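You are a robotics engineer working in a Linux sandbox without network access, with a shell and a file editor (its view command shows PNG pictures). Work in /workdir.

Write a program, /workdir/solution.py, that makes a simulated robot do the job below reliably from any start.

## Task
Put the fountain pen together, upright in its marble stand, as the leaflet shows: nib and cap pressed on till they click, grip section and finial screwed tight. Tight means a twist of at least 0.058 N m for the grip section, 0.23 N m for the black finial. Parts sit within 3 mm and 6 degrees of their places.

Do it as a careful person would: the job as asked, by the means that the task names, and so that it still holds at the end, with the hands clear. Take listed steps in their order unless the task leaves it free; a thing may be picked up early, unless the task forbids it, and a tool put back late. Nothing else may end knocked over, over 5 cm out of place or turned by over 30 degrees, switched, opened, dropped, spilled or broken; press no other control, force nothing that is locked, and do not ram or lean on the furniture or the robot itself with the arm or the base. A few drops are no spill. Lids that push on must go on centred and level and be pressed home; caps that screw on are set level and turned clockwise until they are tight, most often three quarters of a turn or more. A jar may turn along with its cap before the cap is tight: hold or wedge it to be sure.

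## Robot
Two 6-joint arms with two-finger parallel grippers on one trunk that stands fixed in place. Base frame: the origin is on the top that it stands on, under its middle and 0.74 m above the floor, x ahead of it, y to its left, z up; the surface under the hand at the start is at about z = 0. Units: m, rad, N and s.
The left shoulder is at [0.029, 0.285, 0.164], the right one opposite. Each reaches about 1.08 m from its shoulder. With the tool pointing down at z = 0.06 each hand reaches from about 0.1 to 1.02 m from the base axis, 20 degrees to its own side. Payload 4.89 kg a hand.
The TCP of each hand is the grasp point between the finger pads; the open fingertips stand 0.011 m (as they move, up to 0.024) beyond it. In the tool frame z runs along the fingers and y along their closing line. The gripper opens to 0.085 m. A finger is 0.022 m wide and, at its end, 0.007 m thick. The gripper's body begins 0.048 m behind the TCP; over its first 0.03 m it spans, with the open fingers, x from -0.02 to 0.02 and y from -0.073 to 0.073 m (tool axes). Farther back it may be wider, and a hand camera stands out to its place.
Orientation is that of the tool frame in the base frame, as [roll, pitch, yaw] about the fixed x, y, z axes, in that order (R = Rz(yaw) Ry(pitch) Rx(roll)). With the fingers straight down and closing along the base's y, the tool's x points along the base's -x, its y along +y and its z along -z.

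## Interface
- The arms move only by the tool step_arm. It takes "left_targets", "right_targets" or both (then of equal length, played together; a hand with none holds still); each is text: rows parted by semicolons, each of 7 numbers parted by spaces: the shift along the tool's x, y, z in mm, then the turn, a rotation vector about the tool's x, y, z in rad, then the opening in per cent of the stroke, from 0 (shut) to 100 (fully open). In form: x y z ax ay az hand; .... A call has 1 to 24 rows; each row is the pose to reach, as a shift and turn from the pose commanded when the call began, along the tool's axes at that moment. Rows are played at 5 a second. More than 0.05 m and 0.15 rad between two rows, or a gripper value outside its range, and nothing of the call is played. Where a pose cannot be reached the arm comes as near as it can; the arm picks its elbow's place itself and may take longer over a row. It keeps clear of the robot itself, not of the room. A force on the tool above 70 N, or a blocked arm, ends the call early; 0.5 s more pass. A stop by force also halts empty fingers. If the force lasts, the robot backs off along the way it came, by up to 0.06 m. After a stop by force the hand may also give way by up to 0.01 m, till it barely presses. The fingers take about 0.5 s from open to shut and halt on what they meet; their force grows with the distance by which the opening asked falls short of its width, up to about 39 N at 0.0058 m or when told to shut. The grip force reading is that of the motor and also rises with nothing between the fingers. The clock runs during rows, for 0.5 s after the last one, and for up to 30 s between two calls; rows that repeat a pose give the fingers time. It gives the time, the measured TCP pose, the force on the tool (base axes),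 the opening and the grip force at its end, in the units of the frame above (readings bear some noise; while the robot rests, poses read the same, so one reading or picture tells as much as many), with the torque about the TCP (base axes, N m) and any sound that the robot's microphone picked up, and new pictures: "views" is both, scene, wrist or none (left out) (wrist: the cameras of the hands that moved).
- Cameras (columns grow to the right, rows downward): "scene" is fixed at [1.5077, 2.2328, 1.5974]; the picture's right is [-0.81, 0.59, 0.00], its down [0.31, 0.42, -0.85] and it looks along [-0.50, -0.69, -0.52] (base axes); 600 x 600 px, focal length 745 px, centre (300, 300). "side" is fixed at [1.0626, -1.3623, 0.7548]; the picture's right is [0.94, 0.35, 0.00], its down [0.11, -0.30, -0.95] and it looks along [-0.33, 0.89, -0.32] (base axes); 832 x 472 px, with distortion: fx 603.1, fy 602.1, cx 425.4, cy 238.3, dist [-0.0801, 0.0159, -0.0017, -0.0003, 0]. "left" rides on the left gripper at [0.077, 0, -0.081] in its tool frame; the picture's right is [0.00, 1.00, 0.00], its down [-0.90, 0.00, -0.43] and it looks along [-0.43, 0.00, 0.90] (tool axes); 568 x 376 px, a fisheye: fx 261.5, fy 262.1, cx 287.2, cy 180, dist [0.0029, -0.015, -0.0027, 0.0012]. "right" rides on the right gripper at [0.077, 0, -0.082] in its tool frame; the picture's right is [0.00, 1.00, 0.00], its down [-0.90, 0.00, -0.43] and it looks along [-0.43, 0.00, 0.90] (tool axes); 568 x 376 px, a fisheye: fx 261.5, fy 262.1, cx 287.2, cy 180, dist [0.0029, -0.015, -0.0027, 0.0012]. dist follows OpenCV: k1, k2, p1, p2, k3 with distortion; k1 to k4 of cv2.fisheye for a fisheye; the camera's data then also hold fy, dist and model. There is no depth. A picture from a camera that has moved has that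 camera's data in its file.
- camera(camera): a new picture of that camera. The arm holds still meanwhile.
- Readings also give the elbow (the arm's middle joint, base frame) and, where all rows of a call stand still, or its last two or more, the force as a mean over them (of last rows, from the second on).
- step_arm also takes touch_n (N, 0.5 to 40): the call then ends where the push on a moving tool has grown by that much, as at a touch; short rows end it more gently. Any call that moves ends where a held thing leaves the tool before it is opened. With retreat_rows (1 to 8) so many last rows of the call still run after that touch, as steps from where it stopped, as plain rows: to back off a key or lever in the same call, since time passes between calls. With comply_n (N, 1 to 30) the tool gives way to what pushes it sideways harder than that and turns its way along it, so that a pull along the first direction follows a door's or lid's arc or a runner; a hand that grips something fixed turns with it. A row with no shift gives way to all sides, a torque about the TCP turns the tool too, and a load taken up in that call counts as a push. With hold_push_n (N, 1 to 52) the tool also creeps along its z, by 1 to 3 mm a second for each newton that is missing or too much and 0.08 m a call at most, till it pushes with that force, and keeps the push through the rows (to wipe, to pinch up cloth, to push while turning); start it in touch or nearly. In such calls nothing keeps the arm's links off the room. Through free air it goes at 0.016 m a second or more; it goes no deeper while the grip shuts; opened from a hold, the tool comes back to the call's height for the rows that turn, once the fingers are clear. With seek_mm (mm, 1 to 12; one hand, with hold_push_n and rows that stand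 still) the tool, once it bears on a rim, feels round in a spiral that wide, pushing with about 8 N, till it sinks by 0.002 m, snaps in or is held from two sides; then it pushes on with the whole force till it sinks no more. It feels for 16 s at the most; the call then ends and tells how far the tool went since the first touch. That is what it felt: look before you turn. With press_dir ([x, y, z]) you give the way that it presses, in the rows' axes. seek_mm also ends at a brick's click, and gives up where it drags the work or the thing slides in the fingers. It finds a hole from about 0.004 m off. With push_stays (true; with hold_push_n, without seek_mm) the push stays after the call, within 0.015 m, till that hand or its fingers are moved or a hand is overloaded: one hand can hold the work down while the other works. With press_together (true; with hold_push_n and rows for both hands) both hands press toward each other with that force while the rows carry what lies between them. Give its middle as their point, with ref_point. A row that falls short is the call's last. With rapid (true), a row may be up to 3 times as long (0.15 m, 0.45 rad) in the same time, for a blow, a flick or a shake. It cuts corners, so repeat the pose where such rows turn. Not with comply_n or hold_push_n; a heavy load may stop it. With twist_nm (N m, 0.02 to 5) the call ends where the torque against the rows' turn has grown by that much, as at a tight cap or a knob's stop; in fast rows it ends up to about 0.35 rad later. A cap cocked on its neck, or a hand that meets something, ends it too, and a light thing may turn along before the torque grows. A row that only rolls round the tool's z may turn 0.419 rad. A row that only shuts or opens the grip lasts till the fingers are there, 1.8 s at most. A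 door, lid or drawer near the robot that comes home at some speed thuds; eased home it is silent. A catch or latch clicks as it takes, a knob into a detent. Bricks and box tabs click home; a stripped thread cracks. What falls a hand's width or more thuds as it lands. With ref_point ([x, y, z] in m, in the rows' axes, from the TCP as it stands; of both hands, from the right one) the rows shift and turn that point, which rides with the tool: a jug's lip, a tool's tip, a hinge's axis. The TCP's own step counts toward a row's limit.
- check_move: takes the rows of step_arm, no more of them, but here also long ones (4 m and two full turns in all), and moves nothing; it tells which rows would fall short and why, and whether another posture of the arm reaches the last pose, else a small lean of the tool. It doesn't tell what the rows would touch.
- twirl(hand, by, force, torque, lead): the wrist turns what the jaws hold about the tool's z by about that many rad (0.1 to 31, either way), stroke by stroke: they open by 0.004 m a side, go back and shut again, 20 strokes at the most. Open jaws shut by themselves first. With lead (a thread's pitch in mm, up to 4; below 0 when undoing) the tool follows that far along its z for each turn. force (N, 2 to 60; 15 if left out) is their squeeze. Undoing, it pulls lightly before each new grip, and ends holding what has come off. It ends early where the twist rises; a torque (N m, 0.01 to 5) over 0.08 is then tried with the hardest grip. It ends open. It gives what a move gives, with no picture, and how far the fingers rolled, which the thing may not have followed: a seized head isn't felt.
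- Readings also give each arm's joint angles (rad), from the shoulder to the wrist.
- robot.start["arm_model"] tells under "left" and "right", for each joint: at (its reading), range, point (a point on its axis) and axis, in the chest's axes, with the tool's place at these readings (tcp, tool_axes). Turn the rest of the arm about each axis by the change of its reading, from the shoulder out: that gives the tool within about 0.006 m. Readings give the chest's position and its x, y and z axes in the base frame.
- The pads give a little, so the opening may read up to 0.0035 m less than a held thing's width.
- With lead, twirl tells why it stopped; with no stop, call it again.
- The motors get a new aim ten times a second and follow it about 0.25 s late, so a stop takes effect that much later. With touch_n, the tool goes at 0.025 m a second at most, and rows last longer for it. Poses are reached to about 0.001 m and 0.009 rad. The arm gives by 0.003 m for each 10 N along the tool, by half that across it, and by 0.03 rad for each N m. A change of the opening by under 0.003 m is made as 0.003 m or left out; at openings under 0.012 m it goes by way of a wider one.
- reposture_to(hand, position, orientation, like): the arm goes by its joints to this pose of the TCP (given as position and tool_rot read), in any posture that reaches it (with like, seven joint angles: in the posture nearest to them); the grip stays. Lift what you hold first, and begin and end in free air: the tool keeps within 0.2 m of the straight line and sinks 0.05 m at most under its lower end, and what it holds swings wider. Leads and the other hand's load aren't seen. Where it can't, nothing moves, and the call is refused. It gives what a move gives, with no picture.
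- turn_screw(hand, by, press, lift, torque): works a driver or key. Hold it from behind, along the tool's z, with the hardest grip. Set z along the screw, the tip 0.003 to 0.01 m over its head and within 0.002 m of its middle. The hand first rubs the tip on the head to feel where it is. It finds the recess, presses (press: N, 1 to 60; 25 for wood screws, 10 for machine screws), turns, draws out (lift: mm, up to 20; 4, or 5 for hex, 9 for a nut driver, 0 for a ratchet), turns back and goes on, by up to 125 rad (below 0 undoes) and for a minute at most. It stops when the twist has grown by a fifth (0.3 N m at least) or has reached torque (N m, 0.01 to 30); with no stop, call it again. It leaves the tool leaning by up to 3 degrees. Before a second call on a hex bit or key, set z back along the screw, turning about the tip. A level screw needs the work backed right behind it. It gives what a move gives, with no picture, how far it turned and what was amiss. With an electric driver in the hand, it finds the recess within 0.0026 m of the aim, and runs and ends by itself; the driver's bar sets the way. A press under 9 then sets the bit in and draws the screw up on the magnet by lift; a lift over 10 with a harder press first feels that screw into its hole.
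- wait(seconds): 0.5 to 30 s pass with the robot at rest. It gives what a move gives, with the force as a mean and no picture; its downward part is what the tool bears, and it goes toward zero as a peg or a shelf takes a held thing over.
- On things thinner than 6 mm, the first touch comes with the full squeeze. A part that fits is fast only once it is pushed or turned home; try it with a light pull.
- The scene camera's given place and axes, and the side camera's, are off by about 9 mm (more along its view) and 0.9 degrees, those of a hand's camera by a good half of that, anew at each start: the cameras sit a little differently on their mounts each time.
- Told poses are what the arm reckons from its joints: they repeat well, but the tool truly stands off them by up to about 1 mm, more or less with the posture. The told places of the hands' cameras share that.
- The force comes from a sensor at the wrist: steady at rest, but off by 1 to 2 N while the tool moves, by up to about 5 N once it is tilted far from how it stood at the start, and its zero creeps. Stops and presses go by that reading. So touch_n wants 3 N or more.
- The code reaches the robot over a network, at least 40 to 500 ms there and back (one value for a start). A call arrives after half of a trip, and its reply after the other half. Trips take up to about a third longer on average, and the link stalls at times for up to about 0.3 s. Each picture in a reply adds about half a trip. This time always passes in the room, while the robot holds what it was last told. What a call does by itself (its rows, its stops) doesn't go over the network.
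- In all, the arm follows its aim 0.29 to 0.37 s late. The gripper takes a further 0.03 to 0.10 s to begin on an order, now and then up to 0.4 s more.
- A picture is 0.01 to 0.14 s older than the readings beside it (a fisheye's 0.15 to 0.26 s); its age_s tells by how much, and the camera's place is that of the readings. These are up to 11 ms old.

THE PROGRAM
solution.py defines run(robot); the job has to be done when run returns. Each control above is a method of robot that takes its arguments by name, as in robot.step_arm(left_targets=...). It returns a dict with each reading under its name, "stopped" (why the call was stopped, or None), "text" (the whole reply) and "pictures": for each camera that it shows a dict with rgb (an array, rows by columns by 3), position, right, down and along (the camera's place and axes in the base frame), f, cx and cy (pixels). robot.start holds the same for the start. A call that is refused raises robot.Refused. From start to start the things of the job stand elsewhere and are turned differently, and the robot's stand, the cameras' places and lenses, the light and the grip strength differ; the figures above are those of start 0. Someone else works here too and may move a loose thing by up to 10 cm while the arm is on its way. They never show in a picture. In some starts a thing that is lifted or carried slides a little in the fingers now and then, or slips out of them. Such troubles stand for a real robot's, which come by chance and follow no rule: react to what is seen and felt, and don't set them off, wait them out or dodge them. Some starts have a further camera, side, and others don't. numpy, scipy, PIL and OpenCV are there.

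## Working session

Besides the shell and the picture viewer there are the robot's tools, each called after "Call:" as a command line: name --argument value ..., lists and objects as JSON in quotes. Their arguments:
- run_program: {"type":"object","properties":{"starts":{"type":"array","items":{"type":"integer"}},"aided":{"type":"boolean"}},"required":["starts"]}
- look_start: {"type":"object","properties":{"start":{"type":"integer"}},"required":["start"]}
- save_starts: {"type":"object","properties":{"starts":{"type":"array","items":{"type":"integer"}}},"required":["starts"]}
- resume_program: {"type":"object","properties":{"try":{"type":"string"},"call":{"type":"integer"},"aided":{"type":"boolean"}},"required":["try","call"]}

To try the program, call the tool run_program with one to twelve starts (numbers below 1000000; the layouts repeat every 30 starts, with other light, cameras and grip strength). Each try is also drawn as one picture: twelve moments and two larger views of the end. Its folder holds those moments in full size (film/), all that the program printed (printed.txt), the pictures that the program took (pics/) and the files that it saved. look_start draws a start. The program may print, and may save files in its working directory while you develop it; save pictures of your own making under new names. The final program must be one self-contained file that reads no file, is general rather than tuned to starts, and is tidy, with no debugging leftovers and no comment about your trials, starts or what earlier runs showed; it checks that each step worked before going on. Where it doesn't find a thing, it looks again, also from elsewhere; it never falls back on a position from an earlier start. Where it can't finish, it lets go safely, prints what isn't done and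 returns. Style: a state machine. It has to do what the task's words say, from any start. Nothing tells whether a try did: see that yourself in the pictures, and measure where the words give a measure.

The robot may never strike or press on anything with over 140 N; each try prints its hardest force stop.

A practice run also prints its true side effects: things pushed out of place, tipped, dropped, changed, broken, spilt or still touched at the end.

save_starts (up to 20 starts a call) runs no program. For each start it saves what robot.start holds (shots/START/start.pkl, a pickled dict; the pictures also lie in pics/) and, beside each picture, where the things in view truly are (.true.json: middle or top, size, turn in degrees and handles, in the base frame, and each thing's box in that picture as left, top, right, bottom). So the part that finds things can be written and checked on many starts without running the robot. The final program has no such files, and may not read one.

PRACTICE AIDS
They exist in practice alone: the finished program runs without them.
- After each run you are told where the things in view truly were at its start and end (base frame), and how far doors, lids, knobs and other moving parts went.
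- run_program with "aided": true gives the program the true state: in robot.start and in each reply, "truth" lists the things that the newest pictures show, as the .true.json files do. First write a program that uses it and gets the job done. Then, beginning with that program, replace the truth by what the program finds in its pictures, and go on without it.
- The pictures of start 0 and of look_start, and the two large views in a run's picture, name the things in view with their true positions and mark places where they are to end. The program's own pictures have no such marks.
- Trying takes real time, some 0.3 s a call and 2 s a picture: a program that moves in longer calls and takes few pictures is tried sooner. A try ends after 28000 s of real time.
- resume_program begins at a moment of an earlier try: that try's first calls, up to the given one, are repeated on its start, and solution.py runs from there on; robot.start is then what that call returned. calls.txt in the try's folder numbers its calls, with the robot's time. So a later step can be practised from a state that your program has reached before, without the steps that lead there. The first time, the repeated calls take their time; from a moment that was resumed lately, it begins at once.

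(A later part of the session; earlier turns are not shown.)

```bash
cd /workdir; cat src/s00_head.py src/s10_shape.py src/s20_things.py
```

```text
import collections
import dataclasses
import enum
import functools
import itertools

import cv2
import numpy as np
from scipy.spatial.transform import Rotation

MM = 0.001
EX, EY, EZ = np.eye(3)
HANDS = ("left", "right")
OTHER = {"left": "right", "right": "left"}
SIDE = {"left": 1, "right": -1}


# ---------------------------------------------------------------------------
# Poses, as 4 x 4 matrices
# ---------------------------------------------------------------------------

def unit(v):
    return v / np.linalg.norm(v, axis=-1, keepdims=True)


def rot(vector):
    return cv2.Rodrigues(np.array(vector, float))[0]


def rotvec(R):
    return Rotation.from_matrix(R[:3, :3]).as_rotvec()


def pose(p=(0, 0, 0), R=None):
    T = np.eye(4)
    T[:3, 3] = p
    if R is not None:
        T[:3, :3] = R
    return T


def turn(axis, degrees):
    return pose(R=rot(np.asarray(axis) * np.radians(degrees)))


def nudge(six):
    """The pose of a shift and a rotation vector."""
    return pose(six[:3], rot(six[3:]))


def inv(T):
    return pose(-T[:3, :3].T @ T[:3, 3], T[:3, :3].T)


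def apply(T, points):
    return np.asarray(points) @ T[:3, :3].T + T[:3, 3]


def shifted(T, by):
    return pose(by) @ T


def axes(z, x):
    """Axes with the given z, and with x as near as can be to the given one."""
    z = unit(np.asarray(z, float))
    y = unit(np.cross(z, x))
    return np.column_stack([np.cross(y, z), y, z])


def heading(degrees):
    return np.array([np.cos(np.radians(degrees)), np.sin(np.radians(degrees)), 0.0])


def azimuth_of(vector):
    return np.degrees(np.arctan2(vector[1], vector[0]))


def angle(a, b):
    return np.degrees(np.arctan2(np.linalg.norm(np.cross(a, b)), a @ b))


def ramp(value, zero, one):
    return np.clip((value - zero) / (one - zero), 0, 1)


def backed(T, by):
    return T @ pose(-by * EZ)


def aimed(azimuth, lean, spin=0.0):
    """Tool leaning from straight down toward an azimuth; at spin 0 its camera trails."""
    down = pose(R=np.diag([-1.0, 1.0, -1.0]))
    return turn(EZ, azimuth) @ turn(EY, -lean) @ down @ turn(EZ, spin)


def grid(*ranges):
    """All combinations of some values, one to a row."""
    return np.stack(np.meshgrid(*ranges, indexing="ij"), -1).reshape(-1, len(ranges))


def about(point, six):
    """A shift, and a turn about a point."""
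    return pose(point) @ nudge(six) @ pose(-np.asarray(point))


def blend(A, B, t):
    """The pose a share t of the way from A to B."""
    return pose(A[:3, 3] + t * (B[:3, 3] - A[:3, 3]), A[:3, :3] @ rot(t * rotvec(inv(A) @ B)))


# ---------------------------------------------------------------------------
# Shapes: turned profiles and boxes, each face with its material
# ---------------------------------------------------------------------------

VOID, MAT, GOLD, TEAL, BLACK, WOOD, BLUE, WHITE, PAD, DIM = range(10)
# Colours relative to the mat's.  Nothing is assumed about VOID; DIM faces give no edges.
COLOURS = np.array([[1, 1, 1], [1, 1, 1], [1.4, 1.0, 0.2], [0.15, 0.85, 0.7], [0.2, 0.18, 0.18],
                    [1.5, 1.05, 0.62], [0.2, 0.2, 0.7], [1.7, 1.5, 1.3], [0.2, 0.17, 0.15], [1, 1, 1]])
BOX_EDGES = [(axis, np.roll([0, a, b], axis)) for axis in range(3) for a in (-1, 1) for b in (-1, 1)]


class Shape:
    """profile: (radius, height, material up to the next point) about z.
    boxes: (x0, x1, y0, y1, z0, z1, material).  All in millimetres.
    extras: further (shape, pose) pairs; these poses may also squash.
    shell: only the half of the profile toward x is there, and it is dark inside."""

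    def __init__(self, profile=(), boxes=(), extras=(), shell=False):
        self.shell = shell
        profile = np.array(profile, float).reshape(-1, 3)
        boxes = np.array(boxes, float).reshape(-1, 7)
        self.rz = profile[:, :2] * MM
        self.ring_material = profile[:-1, 2].astype(int)
        self.low = np.minimum(boxes[:, 0:6:2], boxes[:, 1:6:2]) * MM
        self.high = np.maximum(boxes[:, 0:6:2], boxes[:, 1:6:2]) * MM
        self.box_material = boxes[:, 6].astype(int)
        self.extras = [(shape, T, np.linalg.inv(T)) for shape, T in extras]
        r, z = self.rz.T
        corners = np.vstack([np.c_[r, r, z], np.c_[-r, -r, z], self.low, self.high]
                            + [apply(T, shape.bounds) for shape, T in extras])
        self.bounds = np.array([corners.min(0), corners.max(0)])
        self.middle = self.bounds.mean(0)
        self.reach = np.linalg.norm(self.bounds[1] - self.middle)

    def drums(self):
        """(middle height, radius, half height) of drums that cover what is turned."""
        drums = [((z0 + z1) / 2, max(r0, r1), (z1 - z0) / 2) for (r0, z0), (r1, z1) in zip(self.rz, self.rz[1:]) if z1 > z0]
        return drums + [drum for shape, _, _ in self.extras for drum in shape.drums()]

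    def boxes(self):
        return list(zip((self.low + self.high) / 2, (self.high - self.low) / 2))

    def balls(self):
        """Bare points on the shape, for when it is carried."""
        points = [(r * np.cos(phi), r * np.sin(phi), z + end * half) for z, r, half in self.drums()
                  for end in (-1, 1) for phi in np.arange(6) * np.pi / 3]
        points += [middle + half * [1, side, end] for middle, half in self.boxes() for side in (-1, 1) for end in (-1, 0)]
        return np.c_[points, np.zeros(len(points))]

    def skin(self):
        """Points all over the shape, two millimetres apart or so."""
        points = [r * heading(phi) + z * EZ for a, b in zip(self.rz, self.rz[1:])
                  for r, z in np.linspace(a, b, int(np.linalg.norm(b - a) / 0.002) + 2) for phi in range(0, 360, 15)]
        points += [point for low, high in zip(self.low, self.high)
                   for point in grid(*[np.linspace(a, b, int((b - a) / 0.002) + 2) for a, b in zip(low, high)])]
        return np.vstack([points] + [apply(T, shape.skin()) for shape, T, _ in self.extras])

    def cast(self, eye, rays):
        """Distance to the first face that each ray meets, and that face's material."""
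        hits, materials = [], []
        if len(self.rz):
            r0, z0 = self.rz[:-1].T
            dr, dz = np.diff(self.rz, axis=0).T
            k = dz * r0 + dr * (eye[2] - z0)
            up = rays[:, 2:]
            a = dz ** 2 * (rays[:, :2] ** 2).sum(1, keepdims=True) - dr ** 2 * up ** 2
            b = dz ** 2 * (rays[:, :2] @ eye[:2])[:, None] - dr * up * k
            c = dz ** 2 * (eye[:2] @ eye[:2]) - k ** 2
            root = np.sqrt(np.maximum(b * b - a * c, 0))
            length = np.hypot(dr, dz)
            for sign in (-1, 1):
                t = (sign * root - b) / np.where(np.abs(a) < 1e-20, 1e-20, a)
                r = np.hypot(eye[0] + t * rays[:, :1], eye[1] + t * rays[:, 1:2]) - r0
                z = eye[2] + t * up - z0
                share = (r * dr + z * dz) / length ** 2
                on = (t > 0) & (share >= 0) & (share <= 1) & (np.abs(r * dz - z * dr) < 1e-6 * length)
                if self.shell:
                    on &= eye[0] + t * rays[:, :1] > 0
                hits.append(np.where(on, t, np.inf))
                materials.append(np.where(self.shell and sign > 0, BLACK, self.ring_material))
        if len(self.low):
            step = np.where(np.abs(rays) < 1e-12, 1e-12, rays)[:, None]
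            t0, t1 = (self.low - eye) / step, (self.high - eye) / step
            enter, leave = np.minimum(t0, t1).max(2), np.maximum(t0, t1).min(2)
            hits.append(np.where((enter < leave) & (enter > 0), enter, np.inf))
            materials.append(self.box_material)
        hits = np.hstack(hits)
        depth, material = hits.min(1), np.concatenate(materials)[hits.argmin(1)]
        for shape, _, into in self.extras:
            t, m = shape.cast(apply(into, eye), rays @ into[:3, :3].T)
            depth, material = np.minimum(t, depth), np.where(t < depth, m, material)
        return depth, material

    def outline(self, eye, gap):
        """Points about a gap apart on all rims, flanks and box edges, with their tangents."""
        points, tangents = [np.zeros((0, 3))], [np.zeros((0, 3))]

        def line(a, b):
            length = np.linalg.norm(b - a)
            n = min(int(length / gap + 0.5), 30)
            points.append(a + np.outer((np.arange(n) + 0.5) / max(n, 1), b - a))
            tangents.append(np.tile((b - a) / length, (n, 1)))

        for r, z in self.rz[self.rz[:, 0] > 0]:
            phi = np.linspace(0, 2 * np.pi, int(np.clip(2 * np.pi * r / gap, 8, 72)), endpoint=False)
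            points.append(np.c_[r * np.cos(phi), r * np.sin(phi), np.full(len(phi), z)])
            tangents.append(np.c_[-np.sin(phi), np.cos(phi), 0 * phi])
        for (r0, z0), (r1, z1) in zip(self.rz[:-1], self.rz[1:]):
            if z1 <= z0:
                continue
            cosine = (r0 + (r1 - r0) / (z1 - z0) * (eye[2] - z0)) / (np.hypot(*eye[:2]) + 1e-9)
            for sign in (-1, 1) if abs(cosine) < 1 else ():
                side = heading(np.degrees(np.arctan2(eye[1], eye[0]) + sign * np.arccos(cosine)))
                line(r0 * side + z0 * EZ, r1 * side + z1 * EZ)
            for side in (EY, -EY) if self.shell else ():
                line(r0 * side + z0 * EZ, r1 * side + z1 * EZ)
        for low, high, material in zip(self.low, self.high, self.box_material):
            for axis, signs in BOX_EDGES if material != DIM else ():
                start = np.where(signs > 0, high, low)
                line(start, np.where(np.arange(3) == axis, high, start))
        for shape, T, into in self.extras:
            more, directions = shape.outline(apply(into, eye), gap)
            points.append(apply(T, more))
            tangents.append(directions @ T[:3, :3].T)
        return np.vstack(points), np.vstack(tangents)


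def trace(bodies, eye, rays):
    """Depth, material and index of the (shape, pose) body that each ray meets first."""
    depth = np.full(len(rays), np.inf)
    material = np.full(len(rays), VOID)
    owner = np.full(len(rays), -1)
    for index, (shape, T) in enumerate(bodies):
        to_middle = apply(T, shape.middle) - eye
        near = np.flatnonzero(to_middle @ to_middle - (rays @ to_middle) ** 2 < shape.reach ** 2)
        if len(near):
            t, m = shape.cast(apply(inv(T), eye), rays[near] @ T[:3, :3])
            closer = t < depth[near]
            near = near[closer]
            depth[near], material[near], owner[near] = t[closer], m[closer], index
    return depth, material, owner


# ---------------------------------------------------------------------------
# The things.  Parts have z along the pen, from their lower end.  The board's
# frame lies on the mat under the stand's socket, with x toward its front.
# ---------------------------------------------------------------------------

def turned(*steps, bore=0.0, floor=0.0):
    """A profile from (radius, top, material) steps; a bore goes down to a floor, or through."""
    profile, z = [(bore if floor == 0 else 0, 0, steps[0][2])], 0
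    for r, top, material in steps:
        profile += [(r, z, material), (r, top, material)]
        z = top
    profile.append((bore, z, material))
    if bore:
        profile += [(bore, floor, material), (0, floor, material)] if floor else [(bore, 0, material)]
    return [point for point, following in zip(profile, profile[1:] + [()]) if point[:2] != following[:2]]


def peg(x, y, *steps):
    return Shape(turned(*[(*step, WOOD)[:3] for step in steps])), pose([x * MM, y * MM, 0])


def squashed(profile, scale, offset, shell=False):
    """A turned profile, flattened along x and set off the axis."""
    T = pose([offset * MM, 0, 0])
    T[0, 0] = scale
    return Shape(profile, shell=shell), T


MAT_TOP = 0.009
SHEET = Shape(boxes=[(-170, 190, -380, 380, -9, 0, MAT)])
MARBLE = Shape(boxes=[(-39.5, 39.5, -49.45, 49.45, 0, 22, WHITE)])
SOCKET = Shape([(11.9, 22, GOLD), (11.9, 51.8, GOLD), (8.4, 51.8, GOLD), (8.4, 26, GOLD), (0, 26, GOLD)])
PEGS = [peg(90, -120, (16, 25)), peg(90, -200, (11.6, 26)), peg(-10, -120, (8.5, 11.8), (8.4, 12, DIM), (5.5, 18, DIM)),
        peg(-10, -200, (11, 3), (3.5, 9)), peg(-10, 120, (6.9, 45), (2, 50)), peg(-10, 200, (6.9, 7), (2.5, 14)),
        peg(90, 120, (11, 3), (4.8, 15)), peg(90, 200, (13, 3), (6.7, 23))]
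STAND = [(SOCKET, pose()), (MARBLE, pose())]
MAT_BOX = pose([0.01, 0, -0.05]), (0.18, 0.38, 0.05)
# What the arms keep clear of besides: the top, the leaflet and the counter (pose, half sizes, margin).
SURROUNDINGS = [(pose([0, 0, -0.05 - MAT_TOP]), (0.8, 1.2, 0.05), 0.0),
                (pose([-0.168, 0, -MAT_TOP]) @ turn(EY, -30) @ pose([0, 0, 0.153]), (0.002, 0.21, 0.153), 0.002),
                (pose([-0.4, 0.93, 0.1]), (0.6, 0.3, 0.11), 0.015)]


@dataclasses.dataclass(eq=False)
class Part:
    """A part of the pen.  Lengths are given in millimetres; heights on the pen count from the mat."""

    name: str
    shape: Shape
    width: float            # between the jaws
    zone: tuple             # the stretch of its length that the pads may bear on
    lows: tuple             # the heights from which the pads may cover it; the first is for a hand from above
    leans: tuple            # angles between its axis and a tool that is to put it on
    entry: float            # the height of its foot where it first may touch the pen
    release: float          # the height of its foot where the hand lets go, if it doesn't touch sooner
    seat: float             # the height of its foot in its place
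    rests: list             # the ways in which it can lie about
    holder: tuple = None    # where it stands at first, if it has such a place
    front: bool = False     # whether its x has to face the front
    pushes: tuple = ()      # for a click fit: the forces to try, one after the other
    thread: float = 0.0     # for a screw fit: the length of the thread,
    torques: tuple = ()     # and the twists to try for, down to the least that will do

    def __post_init__(self):
        for length in ("width", "zone", "lows", "entry", "release", "seat", "thread"):
            setattr(self, length, MM * np.array(getattr(self, length)))
        self.holder = None if self.holder is None else pose(np.array(self.holder) * MM)
        self.length, self.balls, self.skin = self.shape.bounds[1, 2], self.shape.balls(), self.shape.skin()

    def middle(self, T):
        return apply(T, self.shape.middle)


def lying(radius, roll=0.0, rise=0.0):
    return pose([0, 0, radius * MM * np.cos(np.radians(rise))]) @ turn(EY, 90 - rise) @ turn(EZ, roll)


def inverted(length):
    return pose([0, 0, length * MM]) @ turn(EY, 180)


BARREL = Part(
    "barrel", Shape([(0, 0, TEAL), (7.3, 0, TEAL), (7.7, 1, TEAL), (7.7, 65.6, TEAL), (6.05, 65.6, GOLD),
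                     (6.05, 77, GOLD), (5, 79, GOLD), (4.4, 79, GOLD), (4.4, 12, GOLD), (0, 12, GOLD)]),
    width=15.6, zone=(30, 65), lows=(48, 40), leans=(0, 15, 30, 45, 60, 75), entry=52, release=25.5, seat=26,
    rests=[lying(7.8), pose()], holder=(90, -120, 4))
CARTRIDGE = Part(
    "ink cartridge", Shape([(0, 0, BLUE), (3.45, 0, BLUE), (3.45, 65.3, WHITE), (2.4, 68, WHITE), (2.4, 73, WHITE),
                            (0, 73, WHITE)]),
    width=7, zone=(30, 65), lows=(57,), leans=(0, 15, 30, 45, 60, 90), entry=105, release=54, seat=38,
    rests=[lying(3.5)], holder=(90, -200, 4))
BAND = Part(
    "gold band", Shape(turned((9.55, 6, GOLD), bore=6.8)),
    width=19.4, zone=(0, 6), lows=(1.5, 0, -2), leans=(0, 15, 30, 45, 60), entry=111, release=93.5, seat=92,
    rests=[pose(), lying(9.7)], holder=(-10, -120, 12))
GRIP = Part(
    "grip section", Shape([(0, 0, BLACK), (7.45, 0, BLACK), (7.4, 8, BLACK), (6.95, 15, BLACK), (6.5, 22, BLACK),
                           (7.4, 26.7, BLACK), (7.1, 28, BLACK), (0, 28, BLACK)]),
    width=14.8, zone=(0, 12), lows=(4, 1), leans=(0, 45, 60, 75, 90), entry=111, release=101.3, seat=98,
    rests=[lying(7.4), pose(), inverted(28)], thread=4, torques=(0.16, 0.1))
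NIB = Part(
    "gold nib", Shape([(0, 0, BLACK), (2.2, 0, BLACK), (2.8, 1, BLACK), (2.8, 9, BLACK), (4.9, 9, BLACK),
                       (4.9, 17.8, BLACK), (0, 17.8, BLACK)],
                      extras=[squashed([(3.45, 17.8, GOLD), (4.15, 25.8, GOLD), (2.05, 33, GOLD), (0.2, 38.7, GOLD)],
                                       0.83, 0.55, shell=True),
                              squashed([(2.8, 17.8, BLACK), (1.7, 31, BLACK), (0, 31, BLACK)], 1.0, -0.4)]),
    width=9.8, zone=(9, 17.8), lows=(9.5,), leans=(0, 45, 55, 90), entry=126, release=121.8, seat=117,
    rests=[lying(4.8, roll) for roll in (103, -103, 0, 180)], front=True, pushes=(13, 20, 28))
CAP = Part(
    "cap", Shape([(0, 0, TEAL), (9.5, 0, TEAL), (9.5, 63.7, TEAL), (2.9, 63.7, GOLD), (2.9, 74.5, GOLD),
                  (2.2, 76, GOLD), (0, 76, GOLD)]),
    width=19, zone=(10, 63), lows=(40, 25), leans=(0, 45, 60, 75, 90), entry=128, release=98.5, seat=98,
    rests=[lying(9.5), pose()], pushes=(22, 32, 44))
CLIP = Part(
    "pocket clip", Shape(turned((9.6, 4.7, GOLD), bore=3.8),
                         boxes=[(9, 12.8, -2.4, 2.4, 1, 3.8, GOLD), (11.8, 12.9, -2.4, 2.4, -35, 1, GOLD),
                                (10.9, 13, -2.5, 2.5, -40, -35, GOLD)]),
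    width=19.2, zone=(0, 4.7), lows=(1.2, -1.5), leans=(0, 45, 55, 70, 90), entry=174, release=167, seat=162,
    rests=[lying(9.6, 51), lying(9.6, -51), lying(9.6, 115, 17), lying(9.6, -115, 17), lying(9.6, 180, 27),
           inverted(4.7)], front=True)
FINIAL = Part(
    "black finial", Shape([(0, 0, BLACK), (8.9, 0, BLACK), (8.9, 10.5, BLACK), (7.8, 13.4, BLACK),
                           (5.4, 16.2, BLACK), (2.5, 17.7, BLACK), (0, 18, BLACK)]),
    width=17.8, zone=(0, 10.5), lows=(3, 0), leans=(0, 15, 30, 45, 60, 75, 90), entry=174, release=171.8, seat=166.8,
    rests=[pose(), lying(8.9), inverted(18)], thread=6, torques=(0.33, 0.28, 0.25))
PARTS = [BARREL, CARTRIDGE, BAND, GRIP, NIB, CAP, CLIP, FINIAL]
# While a part is screwed on, the other hand holds this part, at one of these heights.
COUNTERHOLD = {GRIP: (BARREL, (0.073, 0.069)), FINIAL: (CAP, (0.11, 0.1085, 0.107))}
PITCH = 1 * MM
```

```bash
cd /workdir; cat src/s30_view.py src/s40_arm.py src/s50_rig.py
```

```text
# ---------------------------------------------------------------------------
# Pictures of the hand cameras, and fitting shapes to their edges
# ---------------------------------------------------------------------------

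FAR = 9.0


def likeness(image):
    """For each material, how much each pixel of a balanced picture looks like it."""
    r, g, b = cv2.GaussianBlur(image, (0, 0), 0.7).transpose(2, 0, 1) + 0.05
    light = (r + g + b) / 3
    maps = np.zeros((len(COLOURS), *light.shape), np.float32)
    maps[MAT] = ramp(np.abs(np.log(r / b)), 0.3, 0.15) * ramp(light, 0.45, 0.65) * ramp(light, 1.35, 1.15)
    streak = cv2.morphologyEx(np.minimum(b / g, 1), cv2.MORPH_BLACKHAT, np.ones((9, 9)))
    maps[GOLD] = np.maximum(ramp(b / g, 0.58, 0.38), ramp(streak, 0.12, 0.3)) * ramp(r / g, 0.85, 1.0)
    maps[WOOD] = ramp(r / b, 1.3, 1.7)
    maps[TEAL] = ramp(r / g, 0.78, 0.55) * ramp(b / g, 1.3, 1.1)
    maps[BLACK] = ramp(np.maximum(np.maximum(r, g), b), 0.68, 0.42) * (1 - maps[TEAL])
    maps[BLUE] = ramp(b / g, 1.2, 1.5)
    maps[WHITE] = ramp(light, 1.15, 1.35) * ramp(b / r, 0.55, 0.7)
    return maps


class View:
    """One picture, with its lens, the camera's pose and how the hands stood."""

    def __init__(self, picture, hand, tools, widths):
        self.hand, self.tools, self.widths = hand, tools, widths
        self.rgb = np.asarray(picture["rgb"], np.float32)
        self.focal = np.array([picture["f"], picture.get("fy", picture["f"])])
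        self.centre = np.array([picture["cx"], picture["cy"]])
        self.dist = np.asarray(picture["dist"], float)
        self.T = pose(picture["position"], axes(picture["along"], picture["right"]))
        self.image = self.maps = self.broad = None
        self.size = np.array(self.rgb.shape[1::-1])

    def bend(self, theta):
        s = theta * theta
        k = self.dist
        return theta * (1 + s * (k[0] + s * (k[1] + s * (k[2] + s * k[3]))))

    def pixel(self, local):
        r = np.hypot(local[..., 0], local[..., 1]) + 1e-12
        return self.centre + self.focal * local[..., :2] * (self.bend(np.arctan2(r, local[..., 2])) / r)[..., None]

    def project(self, points):
        return self.pixel(apply(inv(self.T), points))

    def rays(self, pixels):
        xy = (pixels - self.centre) / self.focal
        r = np.hypot(xy[..., 0], xy[..., 1]) + 1e-12
        table = np.linspace(0, 1.4, 400)
        theta = np.interp(r, self.bend(table), table)
        local = np.concatenate([xy * (np.sin(theta) / r)[..., None], np.cos(theta)[..., None]], -1)
        return local @ self.T[:3, :3].T

    def shows(self, pixels, border=4):
        """Which pixels lie inside the picture and its image circle."""
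        inside = ((pixels > border) & (pixels < self.size - 1 - border)).all(-1)
        return inside & (np.linalg.norm(pixels - self.centre, axis=-1) < 0.49 * self.size[0] - border)

    def balance(self, points, grey=None):
        """Scale the colours so that the mat, on which most of some points lie, reads (1, 1, 1).

        grey is the mat's colour in this camera's last picture; the new one is given back."""
        pixels = self.project(points)
        column, row = pixels[self.shows(pixels)].astype(int).T
        rgb = cv2.blur(self.rgb, (3, 3))[row, column] + 1
        rgb = rgb[rgb[:, 1] > 45]
        chroma = np.log(rgb / rgb[:, 1:2])
        if grey is None:
            blueness = chroma[:, 2] - chroma[:, 0]
            like = blueness > np.percentile(blueness, 85) - 0.1 if len(rgb) else blueness > 0
        else:
            like = np.abs(chroma - np.log(grey / grey[1])).max(1) < 0.07
        if like.sum() > 40:
            grey = np.exp(np.median(chroma[like], axis=0)) * np.percentile(rgb[like, 1], 60)
        self.develop(np.full(3, 128.0) if grey is None else grey)
        return grey

    def develop(self, grey):
        self.image = (self.rgb / grey).astype(np.float32)
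        self.maps = likeness(self.image)
        reach = 0.02 * self.focal[0] / max(self.T[2, 3], 0.1) / 4
        self.broad = np.array([cv2.GaussianBlur(cv2.resize(m, tuple(self.size // 4 + 1), interpolation=cv2.INTER_AREA),
                                                (0, 0), reach) for m in self.maps])

    def hands(self):
        return [(hand_shape(self.widths[hand]), self.tools[hand]) for hand in HANDS]

    def clear_depth(self, bodies):
        """For each pixel, how far the view is clear of some bodies; not at all, outside the picture."""
        coarse = np.dstack(np.meshgrid(np.arange(1.5, self.size[0], 4), np.arange(1.5, self.size[1], 4)))
        depth = trace(bodies, self.T[:3, 3], self.rays(coarse).reshape(-1, 3))[0].reshape(coarse.shape[:2])
        depth = np.where(self.shows(coarse), np.minimum(depth, FAR), 0)
        return cv2.erode(cv2.resize(depth, tuple(self.size), interpolation=cv2.INTER_NEAREST), np.ones((3, 3)))

    def sample(self, pixels):
        pixels = pixels.astype(np.float32)
        return cv2.remap(self.image, pixels[..., 0], pixels[..., 1], cv2.INTER_LINEAR,
                         borderMode=cv2.BORDER_REPLICATE)


def expected_edges(view, bodies, count):
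    """The edges that the first so many bodies should show among all of them."""
    eye = view.T[:3, 3]
    owner, local, world, tangent = [], [], [], []
    for index, (shape, T) in enumerate(bodies[:count]):
        gap = 2.5 * max(np.linalg.norm(apply(T, shape.middle) - eye), 0.04) / view.focal[0]
        points, tangents = shape.outline(apply(inv(T), eye), gap)
        owner.append(np.full(len(points), index))
        local.append(points)
        world.append(apply(T, points))
        tangent.append(tangents @ T[:3, :3].T)
    owner, local, world, tangent = (np.concatenate(a) for a in (owner, local, world, tangent))
    pixels = view.project(world)
    along = view.project(world + 1e-5 * tangent) - pixels
    normal = along[:, ::-1] * [1, -1] / (np.linalg.norm(along, axis=1, keepdims=True) + 1e-12)
    keep = view.shows(pixels)
    owner, local, world, pixels, normal = (a[keep] for a in (owner, local, world, pixels, normal))
    probes = pixels + np.array([-1.6, -0.08, 0.08, 1.6])[:, None, None] * normal
    depth, material, _ = (a.reshape(4, -1) for a in trace(bodies, eye, view.rays(probes).reshape(-1, 3)))
    in_front = np.abs(np.minimum(depth[1], depth[2]) - np.linalg.norm(world - eye, axis=1)) < 2.5 * MM
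    contrast = np.abs(COLOURS[material[1]] - COLOURS[material[2]]).max(1) > 0.3
    contrast |= (material[1:3] == VOID).any(0) & (material[1] != material[2])
    keep = in_front & contrast & (material != DIM).all(0) & (material[0] == material[1]) & (material[2] == material[3])
    flip = depth[1] > depth[2]
    normal = np.where(flip[:, None], -normal, normal)
    inner, outer = np.where(flip, material[[2, 1]], material[[1, 2]])
    return tuple(a[keep] for a in (owner, local, pixels, normal, inner, outer))


def seek_edges(view, pixels, normal, inner, outer, span):
    """How far along its normal each edge is really found, and how clearly (0: not at all)."""
    offsets = np.arange(-span - 2, span + 2.01, 0.5)
    across = pixels[:, None] + offsets[:, None] * normal[:, None]
    beside = 0.7 * (normal[:, ::-1] * [1, -1])[:, None]
    colours = (view.sample(across) + view.sample(across + beside) + view.sample(across - beside)) / 3
    a = COLOURS[inner]
    b = np.where((outer == VOID)[:, None], colours[:, -4:].mean(1), COLOURS[outer])
    spread = 0.03 * np.eye(3) + 0.1 * (a[:, :, None] * a[:, None] + b[:, :, None] * b[:, None])
    weights = np.linalg.solve(spread, (a - b)[..., None])[..., 0]
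    contrast = (weights * (a - b)).sum(1)
    level = ((colours - b[:, None]) * weights[:, None]).sum(2) / (contrast[:, None] + 1e-6)
    fall = (level[:, :-4] + level[:, 1:-3] - level[:, 3:-1] - level[:, 4:]) / 2
    offsets = offsets[2:-2]
    before, here, after = fall[:, :-2], fall[:, 1:-1], fall[:, 2:]
    merit = np.where((here >= before) & (here > after), here, 0) * np.exp(-0.5 * (offsets[1:-1] / (span + 1)) ** 2)
    rows, best = np.arange(len(pixels)), merit.argmax(1)
    before, here, after = before[rows, best], here[rows, best], after[rows, best]
    found = offsets[1:-1][best] + 0.25 * (before - after) / np.minimum(before - 2 * here + after, -1e-6)
    clear = (merit[rows, best] > 0.08) & (contrast > 1.0) & view.shows(pixels + found[:, None] * normal, 2)
    return np.where(clear, found, 0), np.where(clear, np.minimum(here / 0.3, 1), 0)


class Fit:
    """Fits parameters so that the edges of a model lie on those in some pictures.

    model(x) gives for each view the camera's pose, the bodies to fit and those that are only
    in the way or behind.  x starts at zero; sigma is how far each entry is likely to be off.
    """

    def __init__(self, views, model, sigma, spans=(6, 4, 2.5, 2, 2)):
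        self.views, self.model = views, model
        sigma = np.asarray(sigma, float)
        self.x = np.zeros(len(sigma))
        for span in spans:
            self.match(span)
            base = self.residuals(self.x)
            J = np.column_stack([(self.residuals(self.x + 1e-3 * s * e) - base) / 1e-3
                                 for s, e in zip(sigma, np.eye(len(sigma)))])
            step, error = np.zeros(len(sigma)), base
            for scale in np.geomspace(span, 0.2 * span, 6):
                w = self.weight / (1 + (error / scale) ** 2) ** 2
                H = J.T @ (w[:, None] * J) + np.eye(len(sigma))
                step = -np.linalg.solve(H, J.T @ (w * base) + self.x / sigma)
                error = base + J @ step
            self.x = self.x + step * sigma
        self.error = error
        self.spread = np.sqrt(np.diag(np.linalg.inv(H))) * sigma
        self.agrees = np.exp(-(error / 0.9) ** 2) * (self.weight > 0)

    def match(self, span):
        self.edges, weight = [], []
        for view, (camera, fitted, rest) in zip(self.views, self.model(self.x)):
            kept, view.T = view.T, camera
            owner, local, pixels, normal, inner, outer = expected_edges(view, fitted + rest, len(fitted))
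            found = clear = np.zeros(0)
            if len(owner):
                found, clear = seek_edges(view, pixels, normal, inner, outer, span)
            view.T = kept
            self.edges.append((owner, local, pixels + found[:, None] * normal, normal))
            weight.append(clear * np.where(outer == VOID, 0.5, 1.0))
        self.weight = np.concatenate(weight)
        self.owner = np.concatenate([edges[0] for edges in self.edges])
        self.seen_by = np.concatenate([np.full(len(e[0]), i) for i, e in enumerate(self.edges)])

    def residuals(self, x):
        out = []
        for view, (camera, fitted, _), (owner, local, target, normal) in zip(self.views, self.model(x), self.edges):
            T = (inv(camera) @ np.array([T for _, T in fitted]))[owner]
            pixels = view.pixel((T[:, :3, :3] @ local[..., None])[..., 0] + T[:, :3, 3])
            out.append(((pixels - target) * normal).sum(1))
        return np.concatenate(out)

    def support(self, body=None, view=None):
        """The share of the expected edges that were found in place, and their number."""
        chosen = np.ones(len(self.owner), bool)
        if body is not None:
            chosen &= self.owner == body
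        if view is not None:
            chosen &= self.seen_by == view
        found = self.agrees[chosen].sum()
        return found / max(chosen.sum(), 1), found


# ---------------------------------------------------------------------------
# The arms: joints, and room to move in
# ---------------------------------------------------------------------------

class Arm:
    """Joint model of an arm in its usual posture: elbow up, wrist not flipped."""

    UPPER, FORE, SHOULDER, ASIDE, WRIST, TOOL = 0.425, 0.392, 0.138, 0.134, 0.1, 0.242

    def __init__(self, start, hand):
        model = start["arm_model"][hand]
        self.mirror = np.array([1.0, -SIDE[hand], 1.0])
        self.base = (np.array(model["point"][0]) + start["chest position"]) * self.mirror
        self.low, self.high = np.delete(np.array(model["range"]), 2, axis=0).T + [[0.06], [-0.06]]
        self.low[2], self.low[4], self.high[4] = 0.3, 0.3, np.pi - 0.3

    def forward(self, q):
        """The tool's pose, and the line through the middles of the links."""
        out, side = heading(np.degrees(q[0])), heading(np.degrees(q[0]) + 90)
        elbow = self.base + self.UPPER * (np.sin(q[1]) * out + np.cos(q[1]) * EZ)
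        wrist = elbow + self.FORE * (np.sin(q[1] + q[2]) * out + np.cos(q[1] + q[2]) * EZ)
        dip = q[1] + q[2] - q[3]
        link = np.cos(dip) * out - np.sin(dip) * EZ
        centre = wrist + self.ASIDE * side + self.WRIST * link
        z = np.cos(q[4]) * side - np.sin(q[4]) * (np.sin(dip) * out + np.cos(dip) * EZ)
        x = -np.cos(q[5]) * link - np.sin(q[5]) * np.cross(z, link)
        chain = np.array([self.base + self.SHOULDER * side, elbow + self.SHOULDER * side, elbow, wrist,
                          wrist + self.ASIDE * side, wrist + self.ASIDE * side - 0.02 * link, centre,
                          centre - 0.02 * z, centre + 0.13 * z])
        return pose((centre + self.TOOL * z) * self.mirror, axes(z * self.mirror, x * self.mirror)), chain * self.mirror

    def joints(self, T, strict=True):
        """Joint angles for a pose of the tool, or None; strictly, only inside their ranges."""
        x, z = T[:3, 0] * self.mirror, T[:3, 2] * self.mirror
        centre = T[:3, 3] * self.mirror - self.TOOL * z - self.base
        radius = np.hypot(*centre[:2])
        if radius < self.ASIDE + 0.05:
            return None
        pan = np.arctan2(centre[1], centre[0]) - np.arcsin(self.ASIDE / radius)
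        out, side = heading(np.degrees(pan)), heading(np.degrees(pan) + 90)
        dip = np.arctan2(-z @ out, -z[2])
        link = np.cos(dip) * out - np.sin(dip) * EZ
        wrist = centre - self.WRIST * link
        ahead, up = wrist @ out, wrist[2]
        cosine = (ahead ** 2 + up ** 2 - self.UPPER ** 2 - self.FORE ** 2) / (2 * self.UPPER * self.FORE)
        if abs(cosine) > 1:
            return None
        elbow = np.arccos(cosine)
        lift = np.arctan2(ahead, up) - np.arctan2(self.FORE * np.sin(elbow), self.UPPER + self.FORE * cosine)
        q = np.array([pan, lift, elbow, (lift + elbow - dip + 1.33) % (2 * np.pi) - 1.33,
                      np.arccos(np.clip(z @ side, -1, 1)), np.arctan2(-x @ np.cross(z, link), -x @ link)])
        return q if not strict or ((q > self.low) & (q < self.high)).all() else None


LINKS = [(0.054, 22), (0.064, 4), (0.046, 12), (0.048, 5), (0.048, 1), (0.046, 4), (0.046, 1), (0.046, 6)]
FOREARM = slice(28, 41)


def link_balls(chain):
    """Balls (x, y, z, radius) that cover an arm down to its gripper."""
    return np.vstack([np.c_[a + np.outer(np.arange(n + 1) / n, b - a), np.full(n + 1, radius)]
                      for a, b, (radius, n) in zip(chain, chain[1:], LINKS)])


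def finger_tip(width):
    """How far beyond the TCP the fingers end at an opening."""
    return -0.0327 + np.sqrt(0.05715 ** 2 - (width / 2 - 0.0064) ** 2)


def hand_balls(width):
    """Balls that cover a gripper at an opening, in the tool's frame; its pads are bare points."""
    w, tip = width / 2 / MM, finger_tip(width) / MM
    knuckle = np.array([w + 29, tip - 46])
    elbow = np.array([63 + 0.05 * w, -58 - 0.52 * w])
    finger = [(x, w + y, tip - z, 0) for x in (-11, -5.5, 0, 5.5, 11) for y in (0, 7.5) for z in (0, 5, 11, 18, 27, 37)]
    finger += [(x, w + 10, tip - z, 4.5) for x in (-4, 4) for z in (9, 16, 23, 30)]
    finger += [(x, w + y, tip - 45, 8) for x in (-12, 0, 12) for y in (10, 24)]
    finger += [(x, *(knuckle + t * (elbow - knuckle)), 8) for x in (-10, 10) for t in (0.25, 0.5, 0.75, 1)]
    finger += [(x, (w + 10) * (1 - t) + 14 * t, (tip - 45) * (1 - t) - 70 * t, 9) for x in (-12, 12) for t in (0.33, 0.66)]
    finger += [(0, 22, -70, 24), (0, 45, -72, 16)]
    body = [(0, 0, -100, 40), (-48, 0, -92, 21), (-48, 0, -112, 21), (52, 0, -104, 10), (66, 0, -98, 10), (83, 0, -92, 22)]
    finger = np.array(finger)
    return np.vstack([finger, finger * [1, -1, 1, 1], body]) * MM


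@functools.lru_cache(maxsize=64)
def hand_shape(width):
    """A gripper as the cameras see it: only the inner faces of its pads give edges."""
    w, tip = width / 2 / MM + 0.08, finger_tip(width) / MM
    finger = [(-10.3, 10.3, w, w + 1.3, tip - 37.5, tip, PAD), (-10.31, 10.31, w + 1.3, w + 7.5, tip - 37.5, tip + 0.01, DIM),
              (-9, 9, w + 6, w + 17, tip - 42, tip - 2, DIM), (-22, 22, w - 1, w + 39, tip - 55, tip - 39, DIM),
              (-20, 20, 0, 75, -90, tip - 50, DIM)]
    mirrored = [(x0, x1, -y0, -y1, *rest) for x0, x1, y0, y1, *rest in finger]
    return Shape(boxes=finger + mirrored + [(-42, 42, -42, 42, -290, -50, DIM), (-70, 100, -20, 20, -125, -95, DIM)])


def placed(T, balls):
    return np.c_[apply(T, balls[:, :3]), balls[:, 3]]


class Solids:
    """Boxes (pose, half sizes) and drums (pose, radius, half height), each with a margin to keep."""

    def __init__(self, boxes=(), drums=()):
        self.boxes, self.drums = list(boxes), list(drums)
        items = self.boxes + [(T, (r, r, half), margin) for T, r, half, margin in drums]
        frames = np.array([inv(T) for T, _, _ in items])
        self.R, self.p = frames[:, :3, :3], frames[:, :3, 3:]
        self.half = np.array([half for _, half, _ in items])[..., None]
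        self.margin = np.array([margin for _, _, margin in items])[:, None]

    @classmethod
    def of(cls, bodies, boxes=()):
        """The solids that cover some (shape, pose) bodies, along with further boxes."""
        return cls([*boxes, *[(T @ pose(middle), half, 0.0) for shape, T in bodies for middle, half in shape.boxes()]],
                   [(T @ pose(z * EZ), r, half, 0.0) for shape, T in bodies for z, r, half in shape.drums()])

    def distances(self, points):
        """From each solid, less its margin, to each point."""
        d = np.abs(self.R @ points.T + self.p)
        drums = d[len(self.boxes):]
        drums[:, 0] = np.sqrt(drums[:, 0] ** 2 + drums[:, 1] ** 2)
        drums[:, 1] = -1.0
        d -= self.half
        return np.sqrt((np.maximum(d, 0) ** 2).sum(1)) + np.minimum(d.max(1), 0) - self.margin

    def room(self, balls):
        return (self.distances(balls[:, :3]) - balls[:, 3]).min()

    def near(self, point, reach):
        close = self.distances(point[None])[:, 0] < reach
        return Solids(itertools.compress(self.boxes, close), list(itertools.compress(self.drums, close[len(self.boxes):])))


def room_between(a, b):
    """The least distance between two sets of balls."""
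    square = (a[:, :3] ** 2).sum(1)[:, None] + (b[:, :3] ** 2).sum(1) - 2 * a[:, :3] @ b[:, :3].T
    return (np.sqrt(np.maximum(square, 0)) - a[:, 3:] - b[:, 3]).min()


# ---------------------------------------------------------------------------
# The robot: readings, rows and pictures
# ---------------------------------------------------------------------------

STROKE = 0.085
MOUNT = pose([0.077, 0, -0.081], axes([-0.4307, 0, 0.9025], EY))


class Trouble(Exception):
    """A step did not work."""


class Rig:
    def __init__(self, robot):
        self.robot = robot
        self.read = dict(robot.start)
        self.arms = {hand: Arm(robot.start, hand) for hand in HANDS}
        self.offset = {hand: np.zeros(3) for hand in HANDS}
        self.mount = {hand: MOUNT for hand in HANDS}
        self.grey = {hand: None for hand in HANDS}
        self.opening = {hand: min(self.width(hand), STROKE) for hand in HANDS}
        self.heard = ""

    def call(self, name, **arguments):
        try:
            reply = getattr(self.robot, name)(**arguments)
        except self.robot.Refused as refusal:
            raise Trouble(f"{name} was refused: {refusal}") from None
        self.read.update(reply)
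        self.heard += str(reply.get("heard") or "")
        return reply

    def tool(self, hand):
        R = Rotation.from_euler("xyz", self.read[hand + "_tool_rot"]).as_matrix()
        return pose(self.offset[hand] + self.read[hand + "_position"], R)

    def width(self, hand):
        return self.read[hand + "_grip_width"]

    def force(self, hand):
        return np.array(self.read[hand + "_contact_force"])

    def torque(self, hand):
        return np.array(self.read[hand + "_wrist_torque"])

    def rows(self, hand, steps, **options):
        """Play rows, each a pose in the tool's present frame."""
        share = 100 * np.clip(self.opening[hand] / STROKE, 0, 1)
        text = ";".join("%.2f %.2f %.2f %.4f %.4f %.4f %.1f" % (*T[:3, 3] / MM, *rotvec(T), share) for T in steps)
        return self.call("step_arm", **{hand + "_targets": text}, **options)

    def play(self, hand, poses, **options):
        """Follow poses, one to a row, until a call is stopped; gives the last reply."""
        for first in range(0, len(poses), 22):
            here = inv(self.tool(hand))
            reply = self.rows(hand, [here @ T for T in poses[first:first + 22]], **options)
            if reply["stopped"]:
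                break
        return reply

    def slide(self, hand, goal, step=0.012, **options):
        """Go straight to a pose, by rows of a given length."""
        here = self.tool(hand)
        way = inv(here) @ goal
        count = int(max(np.linalg.norm(way[:3, 3]) / step, np.linalg.norm(rotvec(way)) / 0.1)) + 1
        return self.play(hand, [blend(here, goal, (i + 1) / count) for i in range(count)], **options)

    def shift(self, hand, by, step=0.012, **options):
        """Move by a vector from the commanded pose, so that a settled aim is kept."""
        count = int(np.linalg.norm(by) / step) + 1
        for first in range(0, count, 24):
            way = self.tool(hand)[:3, :3].T @ by / count
            reply = self.rows(hand, [pose(way * (i + 1)) for i in range(min(24, count - first))], **options)
            if reply["stopped"]:
                break
        return reply

    def settle(self, hand, goal, point, within=0.00025, tries=7):
        """Bring a point of the tool over where a goal has it.  Small steps only take along with a
        larger one, so the tool bobs up and down meanwhile."""
        for attempt in range(tries):
            self.slide(hand, shifted(goal, 0.002 * (attempt % 2) * EZ))
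            miss = apply(self.tool(hand), point) - apply(goal, point)
            if np.linalg.norm(miss[:2]) < within + 0.00004 * attempt:
                break

    def jaws(self, hand, opening):
        self.opening[hand] = opening
        return self.rows(hand, [pose()] * 2)

    def look(self, hand, mat_points):
        picture = self.call("camera", camera=hand)["pictures"][hand]
        view = View(picture, hand, {h: self.tool(h) for h in HANDS}, {h: self.width(h) for h in HANDS})
        view.T = view.tools[hand] @ self.mount[hand]
        self.grey[hand] = view.balance(mat_points, self.grey[hand])
        return view
```

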